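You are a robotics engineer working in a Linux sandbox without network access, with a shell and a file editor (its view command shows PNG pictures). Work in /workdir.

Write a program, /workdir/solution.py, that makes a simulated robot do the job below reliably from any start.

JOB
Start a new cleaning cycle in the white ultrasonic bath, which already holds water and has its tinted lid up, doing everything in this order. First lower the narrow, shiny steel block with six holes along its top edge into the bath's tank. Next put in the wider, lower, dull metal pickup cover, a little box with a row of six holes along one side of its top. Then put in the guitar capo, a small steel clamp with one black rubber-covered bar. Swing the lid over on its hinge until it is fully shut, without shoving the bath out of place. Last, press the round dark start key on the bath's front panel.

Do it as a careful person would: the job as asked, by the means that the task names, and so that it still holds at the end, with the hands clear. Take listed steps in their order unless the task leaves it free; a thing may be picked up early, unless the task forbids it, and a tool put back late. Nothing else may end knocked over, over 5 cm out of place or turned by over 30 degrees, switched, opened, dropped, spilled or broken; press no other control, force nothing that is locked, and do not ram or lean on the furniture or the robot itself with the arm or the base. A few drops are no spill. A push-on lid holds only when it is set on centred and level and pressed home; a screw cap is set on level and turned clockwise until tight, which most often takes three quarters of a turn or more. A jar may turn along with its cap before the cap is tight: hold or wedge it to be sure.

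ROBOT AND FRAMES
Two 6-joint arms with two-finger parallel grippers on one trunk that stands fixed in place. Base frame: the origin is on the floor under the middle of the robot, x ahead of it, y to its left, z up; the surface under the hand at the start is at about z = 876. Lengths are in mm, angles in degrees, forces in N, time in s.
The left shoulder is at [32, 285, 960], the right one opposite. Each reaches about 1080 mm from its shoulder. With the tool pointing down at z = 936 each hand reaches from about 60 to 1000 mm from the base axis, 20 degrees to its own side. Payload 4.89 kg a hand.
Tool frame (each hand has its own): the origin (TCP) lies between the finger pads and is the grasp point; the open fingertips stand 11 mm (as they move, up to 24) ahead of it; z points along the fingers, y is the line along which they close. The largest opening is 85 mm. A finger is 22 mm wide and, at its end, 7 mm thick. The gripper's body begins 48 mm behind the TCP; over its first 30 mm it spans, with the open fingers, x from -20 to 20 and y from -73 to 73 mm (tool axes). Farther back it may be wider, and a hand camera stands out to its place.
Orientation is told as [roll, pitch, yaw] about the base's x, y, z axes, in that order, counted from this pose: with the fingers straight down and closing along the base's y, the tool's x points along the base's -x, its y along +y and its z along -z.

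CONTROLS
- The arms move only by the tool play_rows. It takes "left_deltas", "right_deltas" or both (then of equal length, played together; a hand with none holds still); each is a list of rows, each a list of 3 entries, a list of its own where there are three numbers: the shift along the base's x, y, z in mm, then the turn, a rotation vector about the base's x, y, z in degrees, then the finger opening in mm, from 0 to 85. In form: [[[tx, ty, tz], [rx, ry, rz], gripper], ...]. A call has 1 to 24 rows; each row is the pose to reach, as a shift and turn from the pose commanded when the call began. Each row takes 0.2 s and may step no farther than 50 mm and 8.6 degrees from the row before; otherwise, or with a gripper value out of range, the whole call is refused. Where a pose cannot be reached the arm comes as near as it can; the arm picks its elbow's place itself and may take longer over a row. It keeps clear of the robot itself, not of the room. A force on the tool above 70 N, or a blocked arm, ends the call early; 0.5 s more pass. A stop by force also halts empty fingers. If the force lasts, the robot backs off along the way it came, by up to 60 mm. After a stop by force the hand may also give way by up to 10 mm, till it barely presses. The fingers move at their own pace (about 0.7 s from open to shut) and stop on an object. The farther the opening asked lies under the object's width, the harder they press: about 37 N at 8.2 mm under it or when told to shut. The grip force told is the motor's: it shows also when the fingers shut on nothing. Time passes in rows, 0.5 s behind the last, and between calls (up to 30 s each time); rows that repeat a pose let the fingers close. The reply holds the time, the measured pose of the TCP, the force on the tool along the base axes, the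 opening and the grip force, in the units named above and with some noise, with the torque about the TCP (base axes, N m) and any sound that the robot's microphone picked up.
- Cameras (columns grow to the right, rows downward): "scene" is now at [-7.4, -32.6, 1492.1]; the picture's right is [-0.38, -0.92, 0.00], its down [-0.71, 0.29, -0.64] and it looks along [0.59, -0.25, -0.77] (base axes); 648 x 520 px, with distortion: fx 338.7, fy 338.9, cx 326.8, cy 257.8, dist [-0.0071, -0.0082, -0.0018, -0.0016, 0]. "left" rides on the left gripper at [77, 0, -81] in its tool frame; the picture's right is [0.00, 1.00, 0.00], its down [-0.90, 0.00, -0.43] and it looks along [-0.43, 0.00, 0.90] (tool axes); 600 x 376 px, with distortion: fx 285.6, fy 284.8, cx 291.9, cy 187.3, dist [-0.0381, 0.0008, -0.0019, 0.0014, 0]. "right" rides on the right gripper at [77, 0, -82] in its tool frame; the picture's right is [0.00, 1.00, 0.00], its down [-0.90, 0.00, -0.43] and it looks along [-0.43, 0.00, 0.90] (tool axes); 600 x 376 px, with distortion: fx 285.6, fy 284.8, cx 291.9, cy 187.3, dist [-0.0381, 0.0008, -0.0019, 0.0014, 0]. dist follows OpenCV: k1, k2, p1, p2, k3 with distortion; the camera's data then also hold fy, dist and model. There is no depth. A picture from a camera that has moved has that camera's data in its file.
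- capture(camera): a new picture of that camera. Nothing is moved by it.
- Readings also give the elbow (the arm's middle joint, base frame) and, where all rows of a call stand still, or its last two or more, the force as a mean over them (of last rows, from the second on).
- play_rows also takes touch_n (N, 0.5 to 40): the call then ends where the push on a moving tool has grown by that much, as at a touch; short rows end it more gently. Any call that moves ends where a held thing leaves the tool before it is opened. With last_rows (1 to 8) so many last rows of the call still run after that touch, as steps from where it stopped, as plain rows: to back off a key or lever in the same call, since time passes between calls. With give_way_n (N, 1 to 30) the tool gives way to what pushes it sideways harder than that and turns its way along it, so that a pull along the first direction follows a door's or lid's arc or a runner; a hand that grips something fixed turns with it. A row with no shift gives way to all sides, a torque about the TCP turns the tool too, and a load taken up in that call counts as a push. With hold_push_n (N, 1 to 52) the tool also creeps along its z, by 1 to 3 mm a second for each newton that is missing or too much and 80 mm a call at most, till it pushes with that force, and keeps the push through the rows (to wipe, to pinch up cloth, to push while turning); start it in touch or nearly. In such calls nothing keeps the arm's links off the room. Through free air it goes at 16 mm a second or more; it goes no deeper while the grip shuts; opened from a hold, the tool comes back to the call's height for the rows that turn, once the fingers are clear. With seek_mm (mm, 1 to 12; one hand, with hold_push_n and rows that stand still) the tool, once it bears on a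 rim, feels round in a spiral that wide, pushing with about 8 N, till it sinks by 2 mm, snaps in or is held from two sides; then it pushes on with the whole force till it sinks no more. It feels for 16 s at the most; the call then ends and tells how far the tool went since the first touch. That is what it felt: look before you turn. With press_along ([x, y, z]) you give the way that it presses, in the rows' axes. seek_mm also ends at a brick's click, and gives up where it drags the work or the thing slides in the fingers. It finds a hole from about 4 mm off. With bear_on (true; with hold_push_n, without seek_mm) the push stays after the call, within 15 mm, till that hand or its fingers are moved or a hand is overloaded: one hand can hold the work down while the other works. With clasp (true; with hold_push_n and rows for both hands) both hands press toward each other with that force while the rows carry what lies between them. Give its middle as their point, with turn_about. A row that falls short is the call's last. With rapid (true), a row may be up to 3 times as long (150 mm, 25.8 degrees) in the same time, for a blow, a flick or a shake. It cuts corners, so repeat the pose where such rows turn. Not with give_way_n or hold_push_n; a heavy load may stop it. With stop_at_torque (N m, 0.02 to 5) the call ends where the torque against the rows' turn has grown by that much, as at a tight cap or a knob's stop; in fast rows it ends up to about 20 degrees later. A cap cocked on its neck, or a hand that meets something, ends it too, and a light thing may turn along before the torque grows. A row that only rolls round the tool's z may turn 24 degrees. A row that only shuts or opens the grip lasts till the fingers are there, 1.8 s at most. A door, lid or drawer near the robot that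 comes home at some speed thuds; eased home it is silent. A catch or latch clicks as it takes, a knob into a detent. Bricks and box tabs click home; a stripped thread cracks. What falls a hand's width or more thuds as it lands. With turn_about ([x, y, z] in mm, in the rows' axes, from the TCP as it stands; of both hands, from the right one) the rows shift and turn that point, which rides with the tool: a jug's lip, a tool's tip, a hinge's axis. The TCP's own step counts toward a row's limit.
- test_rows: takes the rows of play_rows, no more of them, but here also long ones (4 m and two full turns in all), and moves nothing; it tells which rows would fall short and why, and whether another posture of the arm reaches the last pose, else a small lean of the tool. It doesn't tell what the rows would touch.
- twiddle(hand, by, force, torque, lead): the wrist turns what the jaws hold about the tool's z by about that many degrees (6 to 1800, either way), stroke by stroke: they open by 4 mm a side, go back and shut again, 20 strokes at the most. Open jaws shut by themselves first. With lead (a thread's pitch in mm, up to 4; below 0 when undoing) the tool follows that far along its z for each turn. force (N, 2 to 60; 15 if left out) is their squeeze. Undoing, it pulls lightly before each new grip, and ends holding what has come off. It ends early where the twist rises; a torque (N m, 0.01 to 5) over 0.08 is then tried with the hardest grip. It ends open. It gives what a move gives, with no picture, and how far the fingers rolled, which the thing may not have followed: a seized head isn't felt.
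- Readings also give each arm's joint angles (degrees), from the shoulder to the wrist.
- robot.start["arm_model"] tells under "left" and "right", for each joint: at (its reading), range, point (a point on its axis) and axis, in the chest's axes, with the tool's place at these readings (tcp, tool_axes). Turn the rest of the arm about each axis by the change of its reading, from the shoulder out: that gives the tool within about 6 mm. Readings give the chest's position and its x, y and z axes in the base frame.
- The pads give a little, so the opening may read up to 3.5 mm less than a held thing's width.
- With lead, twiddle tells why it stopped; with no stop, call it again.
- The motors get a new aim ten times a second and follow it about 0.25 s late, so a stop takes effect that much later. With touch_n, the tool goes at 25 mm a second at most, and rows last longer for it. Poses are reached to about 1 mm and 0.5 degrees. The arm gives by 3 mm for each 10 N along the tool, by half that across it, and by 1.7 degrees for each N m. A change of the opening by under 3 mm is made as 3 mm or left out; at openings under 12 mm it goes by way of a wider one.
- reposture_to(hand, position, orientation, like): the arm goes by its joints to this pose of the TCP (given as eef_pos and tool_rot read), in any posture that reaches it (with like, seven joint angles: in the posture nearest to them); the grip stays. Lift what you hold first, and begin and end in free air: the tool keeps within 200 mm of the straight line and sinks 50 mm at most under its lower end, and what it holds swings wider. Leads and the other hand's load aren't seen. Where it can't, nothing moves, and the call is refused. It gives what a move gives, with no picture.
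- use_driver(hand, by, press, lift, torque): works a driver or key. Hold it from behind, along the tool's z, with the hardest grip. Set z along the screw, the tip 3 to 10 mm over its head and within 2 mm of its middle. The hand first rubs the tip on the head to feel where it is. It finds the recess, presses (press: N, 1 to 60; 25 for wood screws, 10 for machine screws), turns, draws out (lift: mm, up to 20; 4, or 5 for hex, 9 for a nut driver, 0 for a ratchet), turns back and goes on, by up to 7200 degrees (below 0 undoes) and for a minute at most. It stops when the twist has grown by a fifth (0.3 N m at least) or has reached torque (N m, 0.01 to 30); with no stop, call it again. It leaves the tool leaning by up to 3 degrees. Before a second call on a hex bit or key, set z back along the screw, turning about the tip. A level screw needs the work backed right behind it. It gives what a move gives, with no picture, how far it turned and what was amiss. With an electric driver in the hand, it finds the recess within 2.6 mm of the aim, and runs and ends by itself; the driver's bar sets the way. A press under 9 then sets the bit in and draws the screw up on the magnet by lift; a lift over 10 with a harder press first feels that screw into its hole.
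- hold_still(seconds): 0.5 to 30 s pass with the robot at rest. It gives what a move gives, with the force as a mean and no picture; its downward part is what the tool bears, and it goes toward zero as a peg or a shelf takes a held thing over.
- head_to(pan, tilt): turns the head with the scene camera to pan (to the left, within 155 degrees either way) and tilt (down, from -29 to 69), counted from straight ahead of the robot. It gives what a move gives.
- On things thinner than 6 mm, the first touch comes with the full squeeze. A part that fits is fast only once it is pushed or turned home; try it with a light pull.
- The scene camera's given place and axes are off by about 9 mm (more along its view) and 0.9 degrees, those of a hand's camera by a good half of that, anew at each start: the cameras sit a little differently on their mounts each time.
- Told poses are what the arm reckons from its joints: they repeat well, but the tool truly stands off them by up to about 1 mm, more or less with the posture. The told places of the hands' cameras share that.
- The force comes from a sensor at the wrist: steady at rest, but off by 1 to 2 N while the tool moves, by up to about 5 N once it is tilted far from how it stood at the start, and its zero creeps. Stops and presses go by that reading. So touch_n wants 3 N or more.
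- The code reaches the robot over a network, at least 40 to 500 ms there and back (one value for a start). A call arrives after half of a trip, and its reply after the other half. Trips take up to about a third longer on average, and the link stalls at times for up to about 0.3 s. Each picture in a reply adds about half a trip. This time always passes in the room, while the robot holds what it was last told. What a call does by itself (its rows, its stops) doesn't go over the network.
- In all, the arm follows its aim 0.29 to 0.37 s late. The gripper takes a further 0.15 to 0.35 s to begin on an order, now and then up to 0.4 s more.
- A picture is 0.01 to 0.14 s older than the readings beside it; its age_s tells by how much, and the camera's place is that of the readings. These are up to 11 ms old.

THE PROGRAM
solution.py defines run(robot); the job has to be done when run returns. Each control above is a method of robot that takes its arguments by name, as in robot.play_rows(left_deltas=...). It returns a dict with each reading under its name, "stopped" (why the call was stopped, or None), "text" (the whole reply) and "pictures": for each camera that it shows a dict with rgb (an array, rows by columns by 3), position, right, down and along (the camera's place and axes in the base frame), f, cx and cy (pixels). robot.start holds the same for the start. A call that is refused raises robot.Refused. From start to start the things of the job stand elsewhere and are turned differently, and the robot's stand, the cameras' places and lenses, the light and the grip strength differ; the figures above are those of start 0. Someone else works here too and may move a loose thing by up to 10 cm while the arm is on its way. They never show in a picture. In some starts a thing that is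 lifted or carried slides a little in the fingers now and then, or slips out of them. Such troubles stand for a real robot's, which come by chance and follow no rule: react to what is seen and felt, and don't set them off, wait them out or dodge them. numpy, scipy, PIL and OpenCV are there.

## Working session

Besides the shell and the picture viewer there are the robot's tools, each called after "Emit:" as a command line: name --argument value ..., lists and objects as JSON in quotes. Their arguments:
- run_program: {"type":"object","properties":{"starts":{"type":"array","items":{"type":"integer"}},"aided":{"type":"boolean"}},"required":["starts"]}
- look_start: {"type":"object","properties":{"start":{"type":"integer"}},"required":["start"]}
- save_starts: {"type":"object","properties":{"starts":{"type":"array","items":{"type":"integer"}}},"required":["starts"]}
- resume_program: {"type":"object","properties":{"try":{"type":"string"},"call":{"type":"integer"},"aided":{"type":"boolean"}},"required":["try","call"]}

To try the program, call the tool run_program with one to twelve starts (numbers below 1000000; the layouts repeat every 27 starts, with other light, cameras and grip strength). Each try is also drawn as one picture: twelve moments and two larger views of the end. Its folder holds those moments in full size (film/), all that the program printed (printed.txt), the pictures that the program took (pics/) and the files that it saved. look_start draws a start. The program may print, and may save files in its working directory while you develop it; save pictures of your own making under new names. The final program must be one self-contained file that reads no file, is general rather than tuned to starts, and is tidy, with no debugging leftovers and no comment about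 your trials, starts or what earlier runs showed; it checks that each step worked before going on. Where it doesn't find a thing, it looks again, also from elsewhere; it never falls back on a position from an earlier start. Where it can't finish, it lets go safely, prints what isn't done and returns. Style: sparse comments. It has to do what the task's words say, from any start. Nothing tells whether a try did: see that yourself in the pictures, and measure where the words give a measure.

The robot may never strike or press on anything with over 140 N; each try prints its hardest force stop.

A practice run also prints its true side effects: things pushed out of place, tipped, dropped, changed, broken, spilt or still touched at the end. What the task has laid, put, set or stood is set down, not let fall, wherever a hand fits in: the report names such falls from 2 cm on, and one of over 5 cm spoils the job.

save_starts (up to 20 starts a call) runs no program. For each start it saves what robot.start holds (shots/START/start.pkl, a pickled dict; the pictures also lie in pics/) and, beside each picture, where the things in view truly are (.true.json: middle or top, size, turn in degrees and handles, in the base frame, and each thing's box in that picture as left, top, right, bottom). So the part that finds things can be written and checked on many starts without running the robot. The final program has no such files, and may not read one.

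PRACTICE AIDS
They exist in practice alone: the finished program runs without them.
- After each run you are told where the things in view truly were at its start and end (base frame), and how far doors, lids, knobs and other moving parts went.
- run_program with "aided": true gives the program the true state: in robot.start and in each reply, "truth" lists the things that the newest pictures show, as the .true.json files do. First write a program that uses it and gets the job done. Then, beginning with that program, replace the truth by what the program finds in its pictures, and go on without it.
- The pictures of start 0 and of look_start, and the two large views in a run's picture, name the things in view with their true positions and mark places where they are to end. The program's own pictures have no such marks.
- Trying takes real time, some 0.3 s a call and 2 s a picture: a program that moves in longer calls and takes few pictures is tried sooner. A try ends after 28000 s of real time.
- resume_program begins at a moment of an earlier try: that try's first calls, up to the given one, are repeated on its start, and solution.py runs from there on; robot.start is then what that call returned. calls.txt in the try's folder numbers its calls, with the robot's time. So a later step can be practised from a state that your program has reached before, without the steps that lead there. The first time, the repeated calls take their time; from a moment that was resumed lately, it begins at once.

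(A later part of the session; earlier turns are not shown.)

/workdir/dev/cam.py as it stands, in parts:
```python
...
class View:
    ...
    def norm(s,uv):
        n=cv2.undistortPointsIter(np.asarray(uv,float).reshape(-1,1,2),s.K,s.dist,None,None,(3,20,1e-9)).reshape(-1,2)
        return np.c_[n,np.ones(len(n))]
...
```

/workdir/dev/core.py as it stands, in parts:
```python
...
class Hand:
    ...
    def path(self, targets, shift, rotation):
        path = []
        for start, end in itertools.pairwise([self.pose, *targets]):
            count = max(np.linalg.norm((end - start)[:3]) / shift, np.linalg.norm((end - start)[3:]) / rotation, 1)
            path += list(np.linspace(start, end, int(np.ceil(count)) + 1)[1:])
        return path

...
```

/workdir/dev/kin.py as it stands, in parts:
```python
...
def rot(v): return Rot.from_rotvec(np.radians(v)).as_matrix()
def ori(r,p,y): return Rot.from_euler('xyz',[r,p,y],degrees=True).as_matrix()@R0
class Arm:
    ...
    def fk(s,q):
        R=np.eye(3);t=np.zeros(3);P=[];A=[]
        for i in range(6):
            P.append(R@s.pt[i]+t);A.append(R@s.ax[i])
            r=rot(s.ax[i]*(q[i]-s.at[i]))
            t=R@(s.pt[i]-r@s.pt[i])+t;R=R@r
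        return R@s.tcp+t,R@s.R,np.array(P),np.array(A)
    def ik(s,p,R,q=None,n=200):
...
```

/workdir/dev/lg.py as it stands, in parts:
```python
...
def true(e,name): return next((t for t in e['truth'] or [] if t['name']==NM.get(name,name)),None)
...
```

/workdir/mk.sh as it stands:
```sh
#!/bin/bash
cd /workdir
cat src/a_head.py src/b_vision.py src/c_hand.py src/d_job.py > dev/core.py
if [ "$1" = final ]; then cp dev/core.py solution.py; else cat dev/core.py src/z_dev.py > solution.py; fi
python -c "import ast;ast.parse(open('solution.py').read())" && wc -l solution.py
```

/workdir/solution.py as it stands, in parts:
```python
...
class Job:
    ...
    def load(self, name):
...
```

```bash
cd /workdir && cp solution.py dev/solution_027.py && ./mk.sh && python - <<'E'
import cv2,numpy as np,json
ims=[]
for n in ('207','211','221','230','233'):
    im=cv2.imread(f'runs/027_start407/pics/{n}_left.png')[::-1,::-1].copy()
    j=json.load(open(f'runs/027_start407/pics/{n}_left.json')); print(n,j.get('position'))
    cv2.putText(im,n,(5,15),0,.5,(0,255,255),1); ims.append(im)
ims.append(0*ims[0])
cv2.imwrite('/tmp/b.jpg',np.vstack([np.hstack(ims[:3]),np.hstack(ims[3:])]))
E
```

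```text
1243 solution.py
207 [741.8, 113.7, 1158.7]
211 [742.3, 115.2, 1158.7]
221 [741.6, 114.3, 1158.1]
230 [756.1, 110.9, 1106.8]
233 [700.1, 103.9, 1047.4]
```

View /tmp/b.jpg

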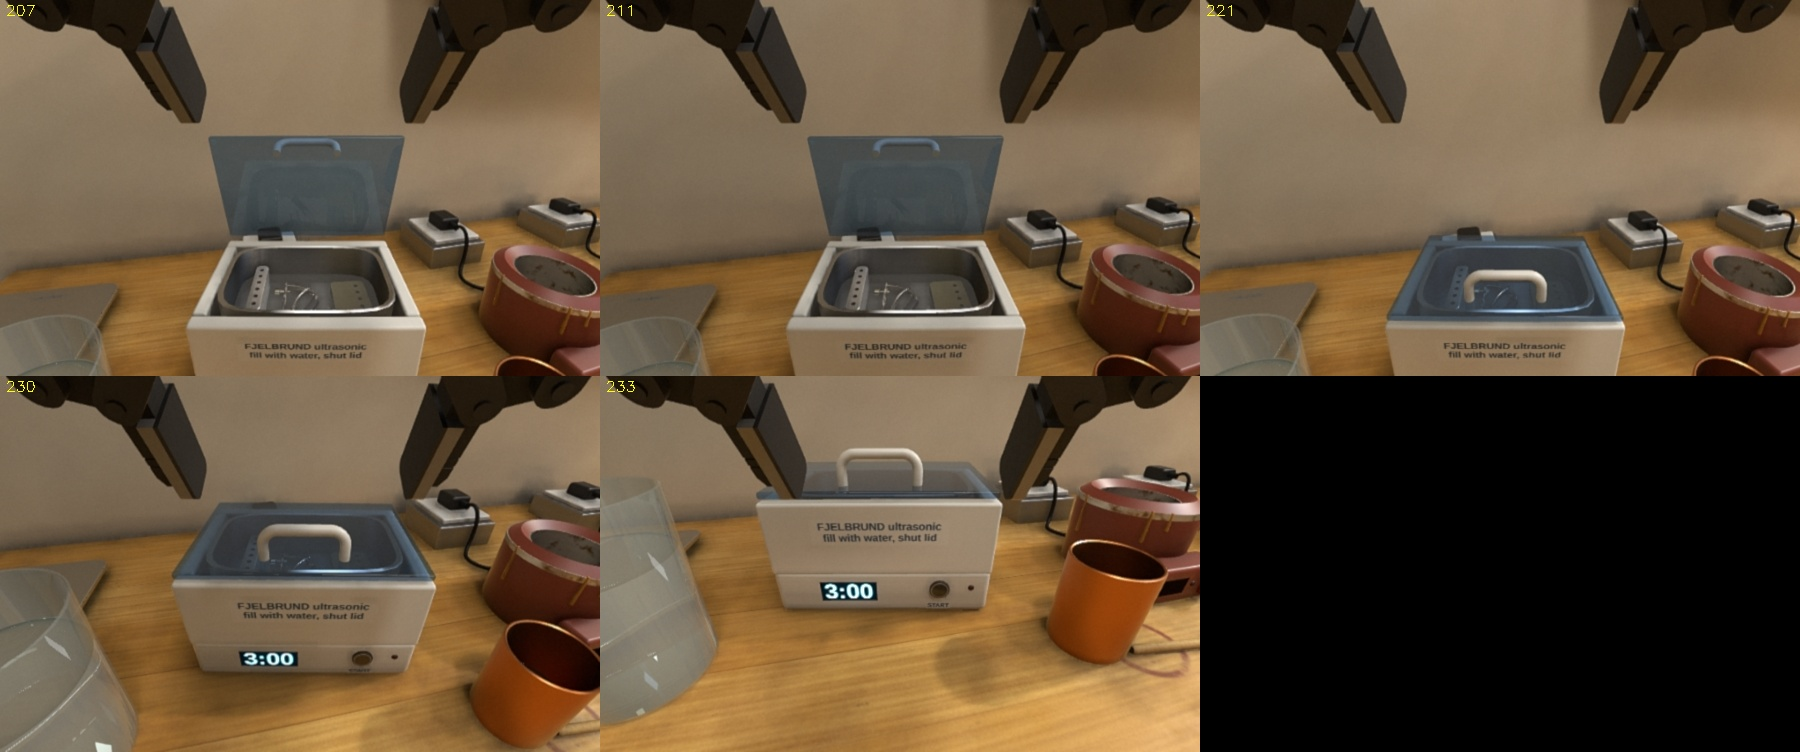

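Emit:
run_program --starts '[407]' --aided true

```text
start 407: the program ran to its end; ended at 362 s after 205 calls; force stops 0; side effects: none; picture: runs/028_start407/film.png
truly, at the start (base frame, mm): tremolo block middle [361.0, -90.0, 894.0], turned -90.0 degrees; ultrasonic bath middle [966.0, 65.0, 929.0], turned -102.0 degrees; pickup cover middle [373.0, 253.0, 885.0], turned 94.0 degrees; capo middle [567.0, -721.0, 885.0], turned 173.0 degrees; bath lid middle [1016.0, 54.0, 1052.0], turned to 74.0 degrees (shut 0.0, open 100.0); start key middle [889.0, 31.0, 902.0], slid to -0.0 (shut 0.0, open 2.0); fourth tuning key middle [527.0, 70.0, 886.0], turned to -0.0 degrees (shut 0.0, open 360.0); fifth tuning key middle [527.0, 34.0, 886.0], turned to -0.0 degrees (shut 0.0, open 360.0); sixth tuning key middle [527.0, -2.0, 886.0], turned to -0.0 degrees (shut 0.0, open 360.0)
truly, at the end (base frame, mm): tremolo block middle [984.0, 113.0, 943.0], turned 168.0 degrees; ultrasonic bath middle [966.0, 65.0, 929.0], turned -102.0 degrees; bath lid middle [964.0, 65.0, 986.0], turned to -0.0 degrees (shut 0.0, open 100.0); start key middle [889.0, 31.0, 902.0], slid to -0.0 (shut 0.0, open 2.0); felt rubbing block middle [520.0, -610.0, 891.0], turned -10.0 degrees; press ram middle [670.0, 400.0, 1012.0], slid to 0.0 (shut 0.0, open 24.0); press lever middle [734.0, 368.0, 1142.0], turned to -0.0 degrees (shut 0.0, open 110.0)
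truly, parts that move: bath lid turns from 0 (shut) to 100 (open) degrees: 74 at the start, -0 to 74 on the way, -0 at the end; start key slides from 0 (shut) to 2 (open) mm: -0 at the start, -0 to 1.5 on the way, -0 at the end; fourth tuning key turns from 0 (shut) to 360 (open) degrees: -0 at the start, -0 to -0 on the way, -0 at the end; fifth tuning key turns from 0 (shut) to 360 (open) degrees: -0 at the start, -0 to -0 on the way, -0 at the end; sixth tuning key turns from 0 (shut) to 360 (open) degrees: -0 at the start, -0 to -0 on the way, -0 at the end; capo jaw turns from 10 (shut) to -8 (open) degrees: -0 at the start, -0 to -0 on the way, -0 at the end; third tuning key turns from 0 (shut) to 360 (open) degrees: 0 at the start, 0 to 0 on the way, 0 at the end; second tuning key turns from 0 (shut) to 360 (open) degrees: 0 at the start, 0 to 0 on the way, 0 at the end
Done.
```

```bash
cd /workdir && grep -n -A22 'pic .* overview<shut_lid' runs/028_start407/trace.txt | cut -c1-200 | head -50; cat > solution.py <<'E'
def run(robot):
    print(robot.start["text"])
E
```

```text
236:#175 pic 42 overview<shut_lid
237-    find_bath (0.9 ([967.29  64.45 875.5 ] -12.42))
238-    lid_angle (0.71 73.0)
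239-    least_lean 51
240-#179 306.4 shut_lid l [849.5, 91.1, 1155.7] [0.4, -45.0, -12.4] F [1.4, 0.3, 0.6] w 0.0 22.8 
241-#180 309.6 shut_lid l [1031.6, 106.3, 1128.9] [0.1, -51.1, -12.9] F [1.9, -0.2, 0.9] w 0.0 22.0 
242-#181 314.9 shut_lid l [930.5, 127.3, 1055.7] [0.3, -50.8, -13.0] F [1.8, 0.3, 0.6] w 0.0 22.4  heard: thud
243-      TRUE bath lid [964.0, 65.0, 987.0] 0.6
244-#182 316.7 shut_lid l [922.0, 136.6, 1027.5] [-0.2, -51.2, -12.1] F [1.3, -0.3, 0.1] w 0.0 22.7 
245-#183 320.9 shut_lid l [919.2, 132.7, 1011.8] [-0.1, -51.4, -12.3] F [1.6, 0.6, 0.5] w 0.0 22.9 stopped in row 17 (left hand): the force on the tool changed by as much as was asked; the commanded p
246-      TRUE bath lid [964.0, 65.0, 986.0] -0.0
247-#184 322.4 shut_lid l [920.0, 133.8, 1040.0] [-0.1, -51.3, -12.2] F [1.8, -0.1, -0.3] w 0.0 23.0 
248-#185 324.0 shut_lid l [860.0, 89.8, 1076.2] [0.0, -30.0, -12.3] F [0.9, 0.4, 0.2] w 85.1 0.0 
249-#186 pic 43 shut_lid
250-    find_bath (0.6 ([967.48  64.45 875.5 ] -12.63))
251-    lid_angle (0.74 0.0)
252-#187 326.6 recover l [753.5, 113.4, 1076.1] [0.0, -30.2, -12.3] F [1.4, 0.2, 0.3] w 85.1 0.0 
253-#188 328.2 press_key l [807.0, 79.7, 1025.7] [-0.2, -34.7, -12.6] F [0.8, -0.1, 0.4] w 85.1 0.1 
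254-#189 pic 44 press_key
255-    find_bath (0.69 ([967.67  65.   875.5 ] -12.58))
256-#190 331.2 press_key l [806.8, 79.8, 1026.0] [-0.2, -34.7, -12.6] F [1.0, 0.2, 0.2] w 0.0 22.2 
257-#191 334.1 press_key l [841.6, 42.1, 914.2] [0.2, -35.3, -24.4] F [1.2, 0.0, 0.3] w 0.0 22.7 
258-#192 335.5 press_key l [841.7, 42.1, 913.7] [0.1, -34.8, -24.9] F [0.7, 0.0, 0.2] w 0.0 23.0 
```

Emit:
resume_program --try "027_start407" --call 182

```text
start 407: the program ran to its end; ended at 316 s after 0 calls; force stops 0; side effects: press lever is still touched; picture: runs/029_start407/film.png
truly, at the start (base frame, mm): tremolo block middle [361.0, -90.0, 894.0], turned -90.0 degrees; ultrasonic bath middle [966.0, 65.0, 929.0], turned -102.0 degrees; pickup cover middle [373.0, 253.0, 885.0], turned 94.0 degrees; capo middle [567.0, -721.0, 885.0], turned 173.0 degrees; bath lid middle [1016.0, 54.0, 1052.0], turned to 74.0 degrees (shut 0.0, open 100.0); start key middle [889.0, 31.0, 902.0], slid to -0.0 (shut 0.0, open 2.0); fourth tuning key middle [527.0, 70.0, 886.0], turned to -0.0 degrees (shut 0.0, open 360.0); fifth tuning key middle [527.0, 34.0, 886.0], turned to -0.0 degrees (shut 0.0, open 360.0); sixth tuning key middle [527.0, -2.0, 886.0], turned to -0.0 degrees (shut 0.0, open 360.0)
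truly, at the end (base frame, mm): tremolo block middle [984.0, 113.0, 943.0], turned 168.0 degrees; ultrasonic bath middle [966.0, 65.0, 929.0], turned -102.0 degrees; pickup cover middle [957.0, 18.0, 934.0], turned 172.0 degrees; bath lid middle [964.0, 65.0, 986.0], turned to -0.0 degrees (shut 0.0, open 100.0); start key middle [889.0, 31.0, 902.0], slid to -0.0 (shut 0.0, open 2.0); water jug middle [852.0, 271.0, 941.0], turned -30.0 degrees; ultrasonic bath plug middle [1120.0, 90.0, 928.0], turned -90.0 degrees; hide glue cup middle [830.0, -80.0, 913.0], turned -90.0 degrees; fret middle [680.0, 250.0, 900.0], slid to 0.0 (shut 0.0, open 2.0); kitchen scale middle [1010.0, 390.0, 885.0], turned -90.0 degrees; fretting test block middle [680.0, 250.0, 888.0], turned -90.0 degrees; third tuning key middle [633.0, 70.0, 886.0], turned to 0.0 degrees (shut 0.0, open 360.0); press lever middle [698.0, 368.0, 1150.0], turned to 17.8 degrees (shut 0.0, open 110.0); second tuning key middle [633.0, 34.0, 886.0], turned to 0.0 degrees (shut 0.0, open 360.0); first tuning key middle [633.0, -2.0, 886.0], turned to 0.0 degrees (shut 0.0, open 360.0); glue pot middle [920.0, -210.0, 918.0], turned -90.0 degrees
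truly, parts that move: bath lid turns from 0 (shut) to 100 (open) degrees: 74 at the start, -0 to 74 on the way, -0 at the end; start key slides from 0 (shut) to 2 (open) mm: -0 at the start, -0 to -0 on the way, -0 at the end; fourth tuning key turns from 0 (shut) to 360 (open) degrees: -0 at the start, -0 to -0 on the way, -0 at the end; fifth tuning key turns from 0 (shut) to 360 (open) degrees: -0 at the start, -0 to -0 on the way, -0 at the end; sixth tuning key turns from 0 (shut) to 360 (open) degrees: -0 at the start, -0 to -0 on the way, -0 at the end; capo jaw turns from 10 (shut) to -8 (open) degrees: -0 at the start, -0 to -0 on the way, 0 at the end; third tuning key turns from 0 (shut) to 360 (open) degrees: 0 at the start, 0 to 0 on the way, 0 at the end; second tuning key turns from 0 (shut) to 360 (open) degrees: 0 at the start, 0 to 0 on the way, 0 at the end
t: 316.2
left_eef_pos: [929.9, 126.4, 1055.8]
left_tool_rot: [0.3, -50.8, -12.9]
left_wrist_force: [1.4, -0.2, 0.8]
left_ft_torque: [0.07, 0.17, -0.01]
left_grip_width: 0.0
left_grasp_force: 21.5
left_joint angles: [9.5, 43.0, 0.0, 68.0, 161.8, 87.6, -2.1]
left_elbow: [344.9, 365.0, 1271.0]
right_eef_pos: [360.2, -562.0, 1244.3]
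right_tool_rot: [-0.1, 0.2, 0.0]
right_wrist_force: [0.0, -0.2, 0.1]
right_ft_torque: [0.03, 0.01, 0.0]
right_grip_width: 55.5
right_grasp_force: 0.2
right_joint angles: [-48.7, -22.7, 0.0, 92.5, 69.8, 90.2, -48.7]
right_elbow: [-43.0, -292.0, 1352.1]
left joints allow a turn about the tool's z of: [170.0, -170.0]
the left forearm leant on something, up to 52 N
chest position: [-0.4, -1.2, 959.9]
chest axes: [[1.0, 0.0, 0.0002], [0.0, 1.0, 0.0014], [-0.0002, -0.0014, 1.0]]
head pan, tilt: [-15.6, 46.6]
heard: thud
hardest press of base, trunk or arm so far: 52 N
```

```bash
cd /workdir && cp dev/solution_027.py solution.py; cat dev/kin.py; echo ------; cat dev/near.py | head -40; ls runs/029_start407 runs/029_start407/film; ls shots | head -40
```

```text
import numpy as np, pickle
from scipy.spatial.transform import Rotation as Rot
R0=np.diag([-1.,1,-1])
def rot(v): return Rot.from_rotvec(np.radians(v)).as_matrix()
def ori(r,p,y): return Rot.from_euler('xyz',[r,p,y],degrees=True).as_matrix()@R0
class Arm:
    def __init__(s,start,side):
        m=start['arm_model'][side]; s.c=np.array(start['chest position'])
        s.idx=[0,1,3,4,5,6]
        s.at=np.array(m['at'])[s.idx]; s.rng=np.array(m['range'])[s.idx]
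        s.pt=np.array(m['point'])[s.idx]+s.c; s.ax=np.array(m['axis'])[s.idx]; s.ax/=np.linalg.norm(s.ax,axis=1)[:,None]
        s.tcp=np.array(m['tcp'])+s.c; s.R=np.array(m['tool_axes']).T
    def fk(s,q):
        R=np.eye(3);t=np.zeros(3);P=[];A=[]
        for i in range(6):
            P.append(R@s.pt[i]+t);A.append(R@s.ax[i])
            r=rot(s.ax[i]*(q[i]-s.at[i]))
            t=R@(s.pt[i]-r@s.pt[i])+t;R=R@r
        return R@s.tcp+t,R@s.R,np.array(P),np.array(A)
    def ik(s,p,R,q=None,n=200):
        q=np.array(s.at if q is None else q,float)
        for _ in range(n):
            t,Rc,P,A=s.fk(q)
            e=np.r_[p-t,300*Rot.from_matrix(R@Rc.T).as_rotvec()]
            if np.linalg.norm(e)<.05:break
            J=np.vstack([np.cross(A,t-P).T,300*A.T])
            d=np.degrees(J.T@np.linalg.solve(J@J.T+100*np.eye(6),e))
            q=np.clip(q+d*min(1,10/np.abs(d).max()),s.rng[:,0],s.rng[:,1])
        return q,np.linalg.norm(e)
if __name__=='__main__':
    d=pickle.load(open('shots/0/start.pkl','rb'))
    a=Arm(d,'left')
    np.set_printoptions(precision=0,suppress=True,linewidth=200)
    for b in [(960,40),(966,65),(960,90),(910,-10),(969,373),(910,190)]:
      for z in (935,1050):
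        for lean in (10,15,20,25,30):
            q,e=a.ik(np.array([b[0],b[1],z]),ori(0,-lean,0))
            P=a.fk(q)[2]
            print(b,z,lean,q,round(e,1),P[2],P[3],P[4])
------
import json,glob,numpy as np
for s in range(27):
    T={}
    for f in glob.glob(f'shots/{s}/pics/*.true.json'):
        j=json.load(open(f))
        for t in (j if isinstance(j,list) else j.get('things',j.get('truth',[]))): T[t['name']]=t
    if s==3:
        for n,t in T.items():
            if np.hypot(t['centre'][0]-624,t['centre'][1]+843)<200: print({k:v for k,v in t.items() if k!='box'})
        print(sorted(T))
    out=[]
    for n in ('tremolo block','pickup cover','capo'):
        if n not in T: out.append(n+' unseen'); continue
        c=np.array(T[n]['centre'][:2]); L=[]
        for m,t in T.items():
            if m==n or 'size' not in t or 'foot_top_z' not in t: continue
            a=np.radians(t.get('yaw',0)); d=c-np.array(t['centre'][:2]); l=np.array([d[0]*np.cos(a)+d[1]*np.sin(a),-d[0]*np.sin(a)+d[1]*np.cos(a)])
            g=np.linalg.norm(np.maximum(np.abs(l)-np.array(t['size'][:2])/2,0)); h=t['foot_top_z'][1]-876
            if g<75+h*.3 and h>6: L.append(f"{m[:9]}:{g:.0f}/h{h:.0f}")
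        out.append(f"{n[:4]}({c[0]:.0f},{c[1]:.0f},{T[n]['yaw']:.0f}) "+' '.join(L))
    print(s,' | '.join(out))
runs/029_start407:
calls.txt
film
film.png
printed.txt
solution.py

runs/029_start407/film:
00_0s.png
01_20s.png
02_43s.png
03_61s.png
04_81s.png
05_99s.png
06_125s.png
07_149s.png
08_176s.png
09_213s.png
10_269s.png
11_316s.png
0
1
10
11
12
13
14
15
16
17
18
19
2
20
21
22
23
24
25
26
3
4
5
6
7
8
9
```

View /workdir/runs/029_start407/film.png

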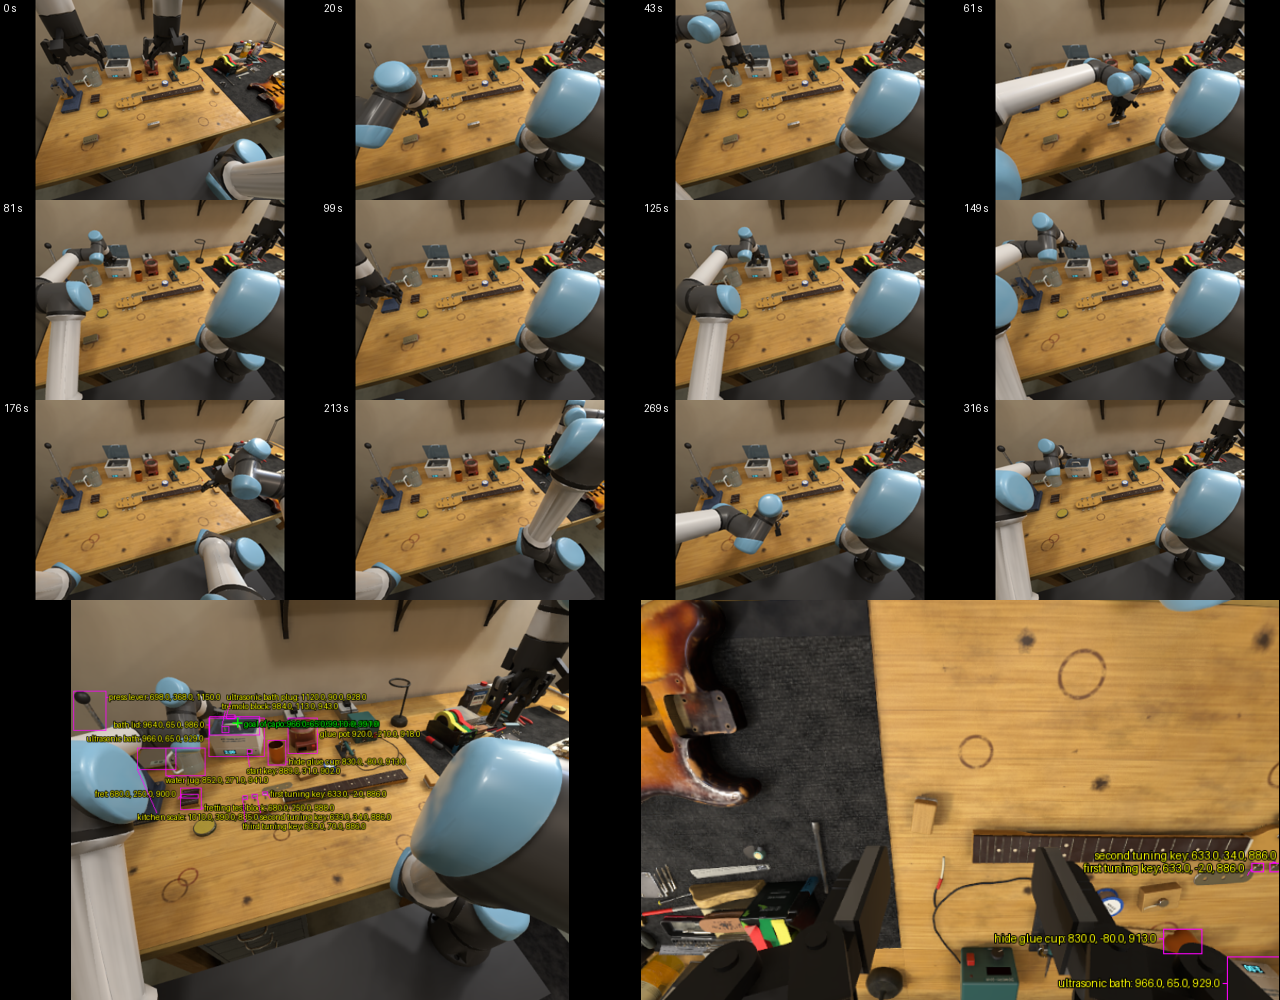

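```bash
cd /workdir && python - <<'E'
import json,glob,pickle,numpy as np
np.set_printoptions(suppress=True,precision=1,linewidth=200)
d=pickle.load(open('shots/2/start.pkl','rb'))
for k,v in d['arm_model']['left'].items(): print(k,np.round(np.array(v),2).tolist())
print(d['left_joint angles'],d['left_elbow'],d['chest position'])
def things(s):
    T={}
    for f in glob.glob(f'shots/{s}/pics/*.true.json'):
        j=json.load(open(f))
        for t in (j if isinstance(j,list) else j.get('things',j.get('truth',[]))): T[t['name']]=t
    return T
T=things(2)
for n,t in T.items():
    top=t.get('foot_top_z',[0,t['centre'][2]])[1]
    if top>960 or 'press' in n: print({k:v for k,v in t.items() if k!='box'})
for s in range(27):
    T=things(s); g=lambda n:(T[n]['centre'],T[n].get('yaw')) if n in T else None
    print(s,g('ultrasonic bath'),g('press lever'),g('water jug'))
E
ls runs | sed 's/_start.*//' | uniq -c | tr '\n' ' '; ls runs/*/trace.txt | wc -l
```

```text
at [21.62, -11.95, 0.0, 77.47, 65.53, 90.03, 21.6]
range [[-170.0, 170.0], [-95.0, 112.0], [0.0, 0.0], [2.0, 164.0], [-66.0, 273.0], [-170.0, 170.0], [-175.0, 175.0]]
point [[60.0, 420.0, 0.0], [9.2, 291.7, 0.0], [9.2, 291.7, 0.0], [-24.4, 445.9, 415.8], [307.3, 314.5, 578.3], [260.5, 196.4, 578.3], [353.5, 159.6, 478.3]]
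axis [[0.0, 0.0, -1.0], [0.37, 0.93, 0.0], [0.0, 0.0, 0.0], [0.37, 0.93, 0.0], [-0.37, -0.93, 0.0], [0.93, -0.37, 0.0], [-0.0, -0.0, 1.0]]
      1 003       1 004       1 005       6 006       2 007       2 008      12 009       1 010       1 011       1 012       1 013       1 014       3 015      12 016       8 017       6 018       8 019      10 020       1 021       1 022       1 023       1 024       1 025      12 026      12 027       1 028       1 029 65Traceback (most recent call last):
    return bound(*args, **kwds)
numpy._core._exceptions._UFuncOutputCastingError: Cannot cast ufunc 'multiply' output from dtype('float64') to dtype('bool') with casting rule 'same_kind'

During handling of the above exception, another exception occurred:

Traceback (most recent call last):
  File "<stdin>", line 4, in <module>
numpy._core._exceptions._UFuncOutputCastingError: Cannot cast ufunc 'multiply' output from dtype('float64') to dtype('bool') with casting rule 'same_kind'
```

```bash
cd /workdir && cat > dev/world.py <<'E'
import json,glob,pickle,numpy as np
def things(s):
    T={}
    for f in glob.glob(f'/workdir/shots/{s%27}/pics/*.true.json'):
        j=json.load(open(f))
        for t in (j if isinstance(j,list) else j.get('things',j.get('truth',[]))): T[t['name']]=t
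    return T
def start(s): return pickle.load(open(f'/workdir/shots/{s%27}/start.pkl','rb'))
E
cd dev && python - <<'E'
from world import *
np.set_printoptions(suppress=True,precision=1,linewidth=200)
d=start(2)
for k,v in d['arm_model']['left'].items(): print(k,v)
print(d['left_joint angles'],d['left_elbow'],d['chest position'])
T=things(2)
for n,t in T.items():
    top=t.get('foot_top_z',[0,t['centre'][2]])[1]
    if top>960 or 'press' in n: print({k:v for k,v in t.items() if k!='box'})
for s in range(27):
    T=things(s); g=lambda n:(T[n]['centre'],T[n].get('yaw')) if n in T else None
    print(s,g('ultrasonic bath'),g('press lever'),g('water jug'),g('oiling tin'))
E
```

```text
at [21.62, -11.95, 0.0, 77.47, 65.53, 90.03, 21.6]
range [[-170.0, 170.0], [-95.0, 112.0], [0.0, 0.0], [2.0, 164.0], [-66.0, 273.0], [-170.0, 170.0], [-175.0, 175.0]]
point [[60.0, 420.0, 0.0], [9.2, 291.7, 0.0], [9.2, 291.7, 0.0], [-24.4, 445.9, 415.8], [307.3, 314.5, 578.3], [260.5, 196.4, 578.3], [353.5, 159.6, 478.3]]
axis [[0.0, 0.0, -1.0], [0.3684, 0.9297, 0.0], [0.0, 0.0, 0.0], [0.3684, 0.9297, 0.0], [-0.3684, -0.9297, 0.0], [0.9297, -0.3684, 0.0002], [-0.0004, -0.0003, 1.0]]
slides [False, False, False, False, False, False, False]
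tcp [353.5, 159.7, 336.2]
tool_axes [[-1.0, 0.0003, -0.0004], [0.0003, 1.0, 0.0003], [0.0004, 0.0003, -1.0]]
[21.6, -12.0, 0.0, 77.5, 65.5, 90.0, 21.6] [-24.0, 445.8, 1376.2] [0.0, 0.0, 959.9]
{'name': 'ultrasonic bath', 'centre': [966.0, 65.0, 929.0], 'size': [190.0, 135.0, 105.0], 'yaw': -102.0, 'tilt': 0, 'foot_top_z': [876.0, 981.0]}
{'name': 'bath lid', 'centre': [1016.0, 54.0, 1052.0], 'handles': [[1029.0, 51.0, 1100.0]], 'moves': 'turns', 'axis': [0.22, 0.98, 0.0], 'pivot': [1032.0, 50.0, 984.0], 'now': 74.0, 'shut_open': [0.0, 100.0]}
0 ([960.0, 90.0, 929.0], -90.0) ([784.0, 368.0, 1142.0], None) None ([590.0, 200.0, 882.0], -90.0)
1 ([910.0, 190.0, 929.0], -90.0) ([734.0, 468.0, 1142.0], None) None ([540.0, 300.0, 882.0], -90.0)
2 ([966.0, 65.0, 929.0], -102.0) None None None
3 ([910.0, 90.0, 929.0], -90.0) None None None
4 ([910.0, 140.0, 929.0], -90.0) ([734.0, 418.0, 1142.0], None) None ([540.0, 250.0, 882.0], -90.0)
5 ([910.0, 90.0, 929.0], -90.0) None None ([540.0, 200.0, 882.0], -90.0)
6 ([960.0, 90.0, 929.0], -90.0) ([784.0, 368.0, 1142.0], None) None ([590.0, 200.0, 882.0], -90.0)
7 ([954.0, 353.0, 929.0], -84.0) None None ([540.0, 500.0, 882.0], -90.0)
8 ([969.0, 373.0, 929.0], -85.0) None None ([540.0, 500.0, 882.0], -90.0)
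9 ([910.0, 140.0, 929.0], -90.0) None None None
10 ([910.0, 90.0, 929.0], -90.0) None None ([540.0, 200.0, 882.0], -90.0)
11 ([960.0, 40.0, 929.0], -90.0) ([784.0, 318.0, 1142.0], None) None ([590.0, 150.0, 882.0], -90.0)
12 ([960.0, 140.0, 929.0], -90.0) ([784.0, 418.0, 1142.0], None) None ([590.0, 250.0, 882.0], -90.0)
13 ([960.0, 40.0, 929.0], -90.0) None None ([590.0, 150.0, 882.0], -90.0)
14 ([910.0, 90.0, 929.0], -90.0) ([734.0, 368.0, 1142.0], None) None ([540.0, 200.0, 882.0], -90.0)
15 ([947.0, 78.0, 929.0], -92.0) None None None
16 ([910.0, 140.0, 929.0], -90.0) None None None
17 ([910.0, 40.0, 929.0], -90.0) ([734.0, 318.0, 1142.0], None) None ([540.0, 150.0, 882.0], -90.0)
18 ([910.0, 40.0, 929.0], -90.0) None None None
19 ([910.0, -10.0, 929.0], -90.0) ([734.0, 268.0, 1142.0], None) None ([540.0, 100.0, 882.0], -90.0)
20 ([910.0, 140.0, 929.0], -90.0) ([734.0, 418.0, 1142.0], None) None ([540.0, 250.0, 882.0], -90.0)
21 ([960.0, 90.0, 929.0], -90.0) None None None
22 ([910.0, 390.0, 929.0], -90.0) None None None
23 ([910.0, 40.0, 929.0], -90.0) ([734.0, 318.0, 1142.0], None) None ([540.0, 150.0, 882.0], -90.0)
24 ([910.0, 40.0, 929.0], -90.0) ([734.0, 318.0, 1142.0], None) None ([540.0, 150.0, 882.0], -90.0)
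25 ([910.0, 90.0, 929.0], -90.0) None None ([540.0, 200.0, 882.0], -90.0)
26 ([910.0, 140.0, 929.0], -90.0) ([734.0, 418.0, 1142.0], None) None ([540.0, 250.0, 882.0], -90.0)
```

```bash
cd /workdir/dev && python - <<'E'
from world import *
A={}
for s in range(27):
    T=things(s)
    if 'oiling tin' in T:
        o=np.array(T['oiling tin']['centre'])-[540,200,882]
        for n,t in T.items():
            top=t.get('foot_top_z',[0,t['centre'][2]])[1]
            if (top>945 or 'press' in n) and n not in A: A[n]=(o,{k:v for k,v in t.items() if k!='box'})
for f in sorted(glob.glob('/workdir/runs/026*/log.pkl'))[:12]:
    L=pickle.load(open(f,'rb'))['log']; T={t['name']:t for e in L for t in e['truth'] or []}
    o=np.array(T['oiling tin']['centre'])-[540,200,882] if 'oiling tin' in T else None
    for n,t in T.items():
        top=t.get('foot_top_z',[0,t['centre'][2]])[1]
        if o is not None and (top>945 or 'press' in n) and n not in A: A[n]=(o,{k:v for k,v in t.items() if k!='box'})
for n,(o,t) in A.items(): print(o,t)
E
cd /workdir; python - <<'E'
import cv2,numpy as np
a=cv2.imread('runs/029_start407/film/11_316s.png'); b=cv2.imread('runs/029_start407/film/10_269s.png'); print(a.shape)
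c=np.hstack([cv2.resize(x[80:330,0:300],None,fx=3,fy=3,interpolation=cv2.INTER_CUBIC) for x in (b,a)])
cv2.imwrite('/tmp/b.jpg',c)
E
```

```text
[50.  0.  0.] {'name': 'ultrasonic bath', 'centre': [960.0, 90.0, 929.0], 'size': [190.0, 135.0, 105.0], 'yaw': -90.0, 'tilt': 0, 'foot_top_z': [876.0, 981.0]}
[50.  0.  0.] {'name': 'bath lid', 'centre': [1012.0, 90.0, 1052.0], 'handles': [[1026.0, 90.0, 1100.0]], 'moves': 'turns', 'axis': [0.0, 1.0, 0.0], 'pivot': [1028.0, 90.0, 984.0], 'now': 75.0, 'shut_open': [0.0, 100.0]}
[50.  0.  0.] {'name': 'press lever', 'centre': [784.0, 368.0, 1142.0], 'handles': [[809.0, 368.0, 1209.0]], 'moves': 'turns', 'axis': [0.0, -1.0, 0.0], 'pivot': [742.0, 368.0, 1031.0], 'now': -0.0, 'shut_open': [0.0, 110.0]}
[50.  0.  0.] {'name': 'press ram', 'centre': [720.0, 400.0, 1012.0], 'moves': 'slides', 'axis': [0.0, 0.0, -1.0], 'now': 0.0, 'shut_open': [0.0, 24.0]}
[0. 0. 0.] {'name': 'tremolo block', 'centre': [913.0, 139.0, 943.0], 'size': [70.0, 14.0, 36.0], 'yaw': 0.0, 'tilt': 0, 'foot_top_z': [925.0, 961.0]}
[0. 0. 0.] {'name': 'water jug', 'centre': [852.0, 270.0, 941.0], 'size': [146.0, 101.0, 130.0], 'yaw': -30.0, 'tilt': 0, 'foot_top_z': [876.0, 1006.0]}
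[0. 0. 0.] {'name': 'hide glue cup', 'centre': [830.0, -80.0, 913.0], 'size': [62.0, 62.0, 75.0], 'yaw': -90.0, 'tilt': 0, 'foot_top_z': [876.0, 951.0]}
[0. 0. 0.] {'name': 'vape pen', 'centre': [661.0, -820.0, 931.0], 'size': [17.0, 13.0, 102.0], 'yaw': -85.0, 'tilt': 0, 'foot_top_z': [880.0, 982.0]}
[0. 0. 0.] {'name': 'tape dispenser', 'centre': [767.0, -863.0, 932.0], 'size': [84.0, 200.0, 105.0], 'yaw': -85.0, 'tilt': 0, 'foot_top_z': [880.0, 985.0]}
[0. 0. 0.] {'name': 'yellow tape roll', 'centre': [793.0, -837.0, 947.0], 'moves': 'turns', 'axis': [0.08, -1.0, 0.0], 'pivot': [793.0, -837.0, 947.0], 'now': -0.0, 'shut_open': [0.0, 360.0]}
[0. 0. 0.] {'name': 'green tape roll', 'centre': [795.0, -861.0, 947.0], 'moves': 'turns', 'axis': [0.08, -1.0, 0.0], 'pivot': [795.0, -861.0, 947.0], 'now': -0.0, 'shut_open': [0.0, 360.0]}
[0. 0. 0.] {'name': 'red tape roll', 'centre': [797.0, -885.0, 947.0], 'moves': 'turns', 'axis': [0.08, -1.0, 0.0], 'pivot': [797.0, -885.0, 947.0], 'now': -0.0, 'shut_open': [0.0, 360.0]}
[50.  0.  0.] {'name': 'worn abrasive pad', 'centre': [884.0, -964.0, 958.0], 'corners': [[951.0, -1012.0, 958.0], [941.0, -905.0, 958.0], [818.0, -917.0, 958.0], [828.0, -1023.0, 958.0]], 'top_z': 960.0}
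[  0. 300.   0.] {'name': 'glue pot', 'centre': [920.0, 90.0, 918.0], 'size': [120.0, 141.0, 85.0], 'yaw': -90.0, 'tilt': 0, 'foot_top_z': [876.0, 961.0]}
[  0. 300.   0.] {'name': 'ultrasonic bath plug', 'centre': [1120.0, 390.0, 928.0], 'size': [36.0, 40.0, 43.0], 'yaw': -90.0, 'tilt': 0, 'foot_top_z': [906.0, 949.0]}
[  0. 300.   0.] {'name': 'wired pickguard', 'centre': [423.0, -952.0, 1026.0], 'size': [262.0, 240.0, 40.0], 'yaw': -76.0, 'tilt': 44, 'foot_top_z': [919.0, 1132.0]}
(400, 640, 3)
```

View /tmp/b.jpg

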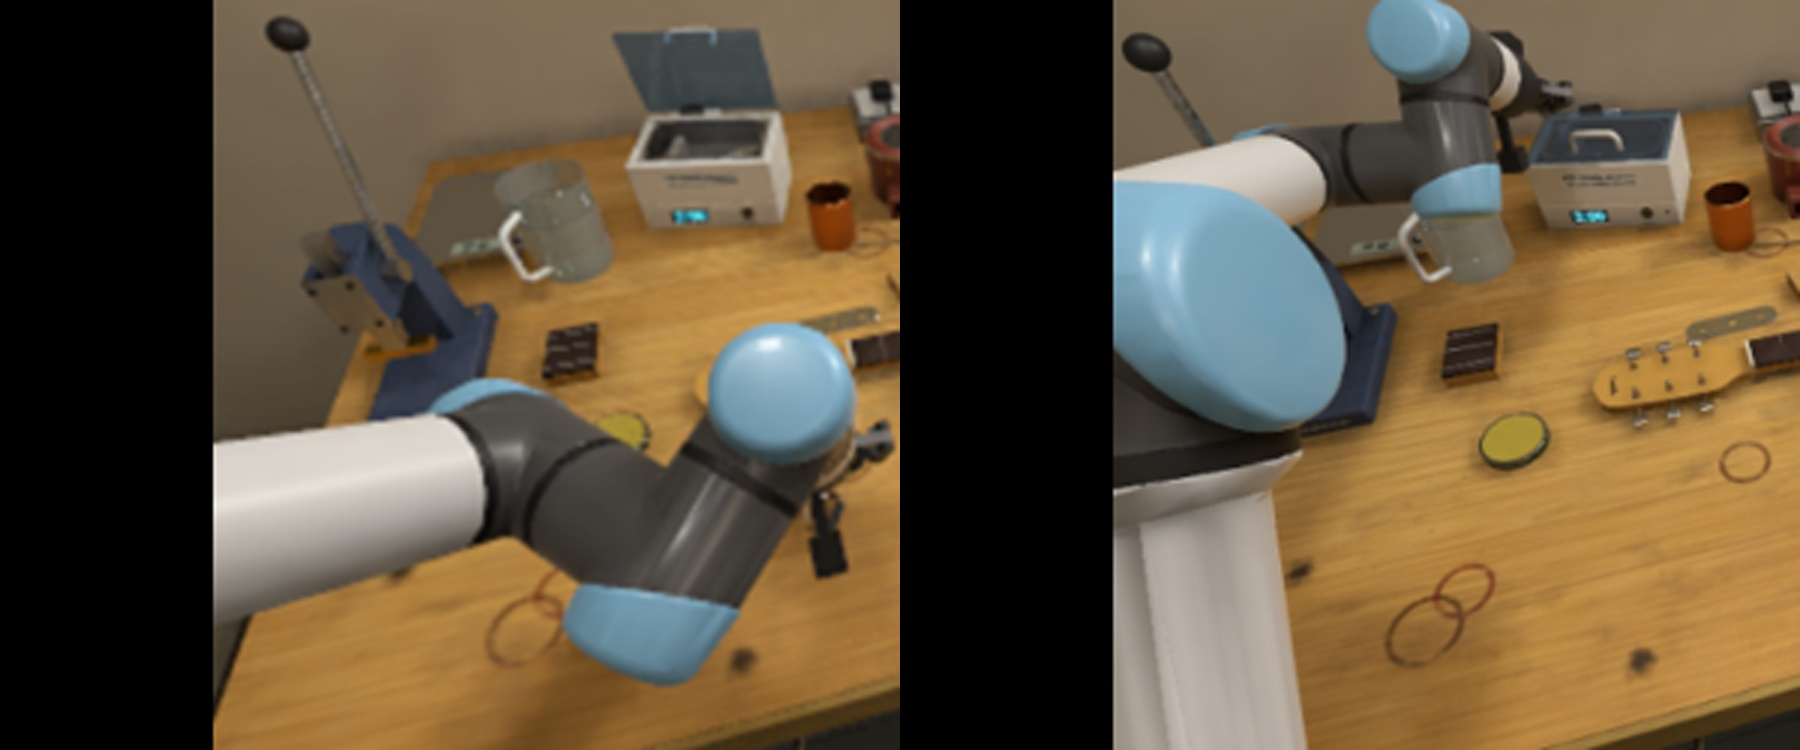

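```bash
cd /workdir/dev && cat > clear.py <<'E'
import sys,re,glob,os
from world import *
from kin import *
np.set_printoptions(suppress=True,precision=0,linewidth=200)
OFF={2:(0,0),3:(0,0),7:(0,300),8:(0,300),15:(0,0),22:(0,300)}
def offset(s):
    s%=27
    if s in OFF: return np.array([*OFF[s],0.])
    return np.array(things(s)['ultrasonic bath']['centre'])-[910,90,929]
def seg(a,b,n=None):
    return np.linspace(a,b,n or 2+int(np.linalg.norm(np.subtract(a,b))/4))
def lever(o,ang=0):
    p=np.array([692,368,1031.]);d=rot([0,-ang,0])@np.array([.352,0,.936])
    pts=np.vstack([seg(p,p+225*d),[p+232*d]]);r=np.r_[np.full(len(pts)-1,5.),16]
    return pts+o,r
def body(o):
    pts=np.array([[x,y,z] for x in range(650,781,10) for y in (372,400,428) for z in (900,950,1000,1060)],float)
    return pts+o,np.zeros(len(pts))
def jug(o):
    pts=np.array([[862+50*np.cos(a),264+50*np.sin(a),z] for a in np.arange(0,6.3,.2) for z in (960,1006)]+[[790,306,990]])
    return pts+o,np.zeros(len(pts))
def capsules(arm,q):
    t,R,P,A=arm.fk(q); W=P[4]+100*A[4]*np.sign((P[5]-P[4])@A[4]); z=R[:,2]; u=(W-P[4])/100; e=(P[4]-P[3])/np.linalg.norm(P[4]-P[3])
    E=P[2]+131*e
    return [('upper',P[1],E,52),('elbow',P[2]+20*e,P[2]+140*e,58),('fore',P[2],P[3],42),('w1',P[3]-20*e,P[3]+120*e,41),('w2',P[4]-15*u,P[4]+110*u,41),('w3',W-20*z,W+100*z,41),
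            ('grip',t-100*z+50*R[:,1],t-100*z-50*R[:,1],25),('fing',t-45*z+55*R[:,1],t-45*z-55*R[:,1],18),('cam',t-100*z,t-100*z+80*R[:,0],24)]
def gap(caps,obst):
    pts,r=obst;best=(1e9,'')
    for n,a,b,rad in caps:
        s=np.clip((pts-a)@(b-a)/((b-a)@(b-a)),0,1);g=(np.linalg.norm(pts-a-s[:,None]*(b-a),axis=1)-r-rad).min()
        best=min(best,(g,n))
    return best
def poses(run,side='l'):
    for l in open(run+'/trace.txt'):
        m=re.match(r'#(\d+) [\d.]+ (\S*) '+side+r' \[(.*?)\] \[(.*?)\]',l)
        if m: yield int(m[1]),m[2],np.array(eval(m[3]+','+m[4]),float)
if __name__=='__main__':
    a=Arm(start(2),'left');q=[9.5,43,68,161.8,87.6,-2.1];print(a.fk(q)[0],gap(capsules(a,q),lever(offset(2),17.8)),gap(capsules(a,q),lever(offset(2))))
    for run in sorted(sum([glob.glob('/workdir/runs/'+x) for x in sys.argv[1:]],[])):
        s=int(run.split('start')[1]);a=Arm(start(s),'left');o=offset(s);q=None;prev=None;W={};O=dict(lever=lever(o),body=body(o),jug=jug(o))
        for n,tag,p in poses(run):
            for pp in ([p] if prev is None else np.linspace(prev,p,2+int(np.linalg.norm(p[:3]-prev[:3])/40))[1:]):
                q,e=a.ik(pp[:3],ori(*pp[3:]),q,40);c=capsules(a,q)
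                for k,ob in O.items():
                    g=gap(c,ob);key=(k,tag.split('<')[0]+('' if pp is p or (pp==p).all() else '~'))
                    if g[0]<W.get(key,(45,))[0]: W[key]=(*g,n)
            prev=p
        print(os.path.basename(run),s%27,' '.join(f"{k[0]}/{k[1]}:{v[0]:.0f}{v[1]}#{v[2]}" for k,v in sorted(W.items(),key=lambda kv:kv[1][0]) if k[0]!='jug' or v[0]<25))
E
python clear.py '028*' '026*' '016*' '017*'
```

```text
[ 930.  128. 1055.] (np.float64(-0.9386194947671598), 'w1') (np.float64(1.3479519931678894), 'w1')
016_start116 8 
016_start118 10 jug/lower:12fing#50 lever/shut_lid:12w1#189 lever/lower:20w1#48 lever/load:23w1#52 lever/load~:23w1#52 lever/shut_lid~:23w1#190 jug/load~:25fing#52 lever/lower~:30w1#48 lever/overview~:40w1#53 body/shut_lid:45w1#192
016_start120 12 jug/lower:8fing#50 lever/shut_lid:20w1#170 jug/load~:22fing#52 lever/lower:24w1#50 lever/load~:25w1#52 lever/load:26w1#52 lever/shut_lid~:31w1#171 lever/lower~:41w1#48
016_start124 16 jug/lower:10fing#66 lever/shut_lid:16w1#207 lever/lower:23w1#66 lever/load:25w1#68 lever/shut_lid~:29w1#208 lever/lower~:39w1#64
016_start125 17 lever/shut_lid:7w1#191 jug/lower:11fing#51 lever/lower:17w1#48 lever/load:17w1#52 lever/shut_lid~:18w1#192 lever/load~:18w1#52 lever/lower~:23w1#48 jug/load~:25fing#52 lever/overview~:33w1#53 body/shut_lid:41w1#194
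016_start126 18 lever/shut_lid:7w1#171 jug/lower:11fing#50 lever/lower:17w1#48 lever/shut_lid~:18w1#172 lever/load:19w1#52 lever/load~:19w1#52 lever/lower~:24w1#48 jug/load~:25fing#52 lever/overview~:34w1#53 body/shut_lid:43w1#174
016_start127 19 lever/shut_lid:7w1#173 jug/lower:10fing#51 lever/load:14w1#53 lever/shut_lid~:14w1#174 lever/lower:15w1#49 lever/load~:16w1#53 lever/lower~:19w1#49 jug/load~:22fing#53 lever/overview~:27w1#54 lever/make_room:38fore#81 body/shut_lid:41w1#176
016_start128 20 jug/lower:10fing#66 lever/shut_lid:18w1#186 jug/load~:24fing#68 lever/lower:24w1#65 lever/load~:25w1#68 lever/load:26w1#68 lever/shut_lid~:30w1#187 lever/lower~:41w1#64
016_start129 21 jug/lower:9fing#52 lever/shut_lid:13w1#173 lever/load~:21w1#53 lever/lower:21w1#52 lever/load:22w1#53 jug/load~:23fing#53 lever/shut_lid~:24w1#174 lever/lower~:35w1#49 lever/overview~:43w1#54
016_start130 22 
016_start131 23 lever/shut_lid:7w1#170 jug/lower:8fing#50 lever/load:15w1#52 lever/lower:15w1#48 lever/load~:16w1#52 lever/shut_lid~:17w1#171 lever/lower~:22w1#48 jug/load~:22fing#52 lever/overview~:31w1#53 body/shut_lid:41w1#173 lever/make_room:44fore#79
016_start132 24 jug/lower:8fing#50 lever/load:16w1#52 lever/lower:16w1#48 lever/load~:17w1#52 lever/lower~:22w1#48 jug/load~:22fing#52 lever/overview~:32w1#53
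017_start109 1 
017_start110 2 
017_start130 22 
017_start132 24 jug/lower:10fing#76 lever/lower:16w1#73 lever/load:16w1#77 lever/load~:18w1#77 lever/lower~:22w1#73 jug/load~:23fing#77 lever/overview~:31w1#78
017_start133 25 jug/lower:11fing#99 lever/lower:20w1#98 lever/load~:22w1#101 lever/load:22w1#101 jug/load~:25fing#101 lever/lower~:32w1#97 lever/overview~:41w1#102
017_start134 26 
017_start136 1 jug/lower:9fing#75 jug/load~:22fing#77 lever/lower:28w1#75 lever/load~:29w1#77 lever/load:31w1#77
017_start137 2 lever/lower~:14w1#102 lever/overview~:28w1#107 lever/lower:30fore#103 lever/load~:31fore#106 lever/load:32fore#106
026_start300 3 jug/lower:9fing#51 lever/shut_lid:13w1#171 lever/load~:20w1#52 lever/load:20w1#52 lever/lower:21w1#51 jug/load~:23fing#52 lever/shut_lid~:25w1#172 lever/lower~:38w1#48 lever/overview~:40w1#53 body/shut_lid:44w1#174
026_start301 4 jug/lower:10fing#50 lever/shut_lid:18w1#171 jug/load~:24fing#52 lever/lower:25w1#49 lever/load~:26w1#52 lever/load:27w1#52 lever/shut_lid~:30w1#172 lever/lower~:45w1#48
026_start302 5 lever/shut_lid:10w1#171 jug/lower:11fing#50 lever/lower:18w1#48 lever/load:19w1#52 lever/shut_lid~:22w1#172 lever/lower~:35w1#48 lever/overview~:39w1#53 body/shut_lid:43w1#174
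026_start303 6 jug/lower:9fing#52 lever/shut_lid:11w1#187 lever/load~:20w1#53 lever/lower:20w1#52 lever/load:20w1#53 jug/load~:22fing#53 lever/shut_lid~:23w1#188 lever/lower~:40w1#49 lever/overview~:41w1#54 body/shut_lid:41w1#190
026_start304 7 
026_start305 8 
026_start306 9 jug/lower:11fing#51 lever/shut_lid:16w1#171 jug/load~:24fing#52 lever/load~:25w1#52 lever/lower:25w1#49 lever/load:25w1#52 lever/shut_lid~:29w1#172
026_start307 10 jug/lower:9fing#50 lever/shut_lid:11w1#171 lever/load:18w1#52 lever/load~:18w1#52 lever/lower:19w1#49 jug/load~:23fing#52 lever/shut_lid~:23w1#172 lever/lower~:37w1#48 lever/overview~:38w1#53 body/shut_lid:43w1#174
026_start320 23 lever/shut_lid:4w1#172 jug/lower:9fing#52 lever/lower:15w1#49 lever/shut_lid~:15w1#173 lever/load:16w1#53 lever/load~:17w1#53 jug/load~:23fing#53 lever/lower~:28w1#49 lever/overview~:32w1#54 body/shut_lid:42w1#175 lever/make_room:44fore#81
026_start321 24 lever/shut_lid:7w1#226 jug/lower:12fing#50 lever/load:18w1#52 lever/shut_lid~:18w1#227 lever/lower:18w1#48 lever/load~:19w1#52 jug/load~:25fing#52 lever/lower~:30w1#48 lever/overview~:33w1#53 body/shut_lid:45w1#229
026_start322 25 lever/shut_lid:10w1#195 jug/lower:12fing#50 lever/lower:19w1#48 lever/load:21w1#52 lever/shut_lid~:22w1#196 lever/lower~:36w1#48 lever/overview~:40w1#53 body/shut_lid:43w1#198
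026_start323 26 jug/lower:12fing#51 lever/shut_lid:17w1#192 jug/load~:25fing#52 lever/load~:26w1#52 lever/lower:26w1#51 lever/load:27w1#52 lever/shut_lid~:30w1#193
028_start407 2 lever/shut_lid:-5w1#182 lever/shut_lid~:3w1#181 body/shut_lid:9w1#183 lever/lower~:27w1#51 lever/overview~:28w1#56 lever/lower:28fore#53 lever/load~:30fore#55 lever/load:32fore#55
```

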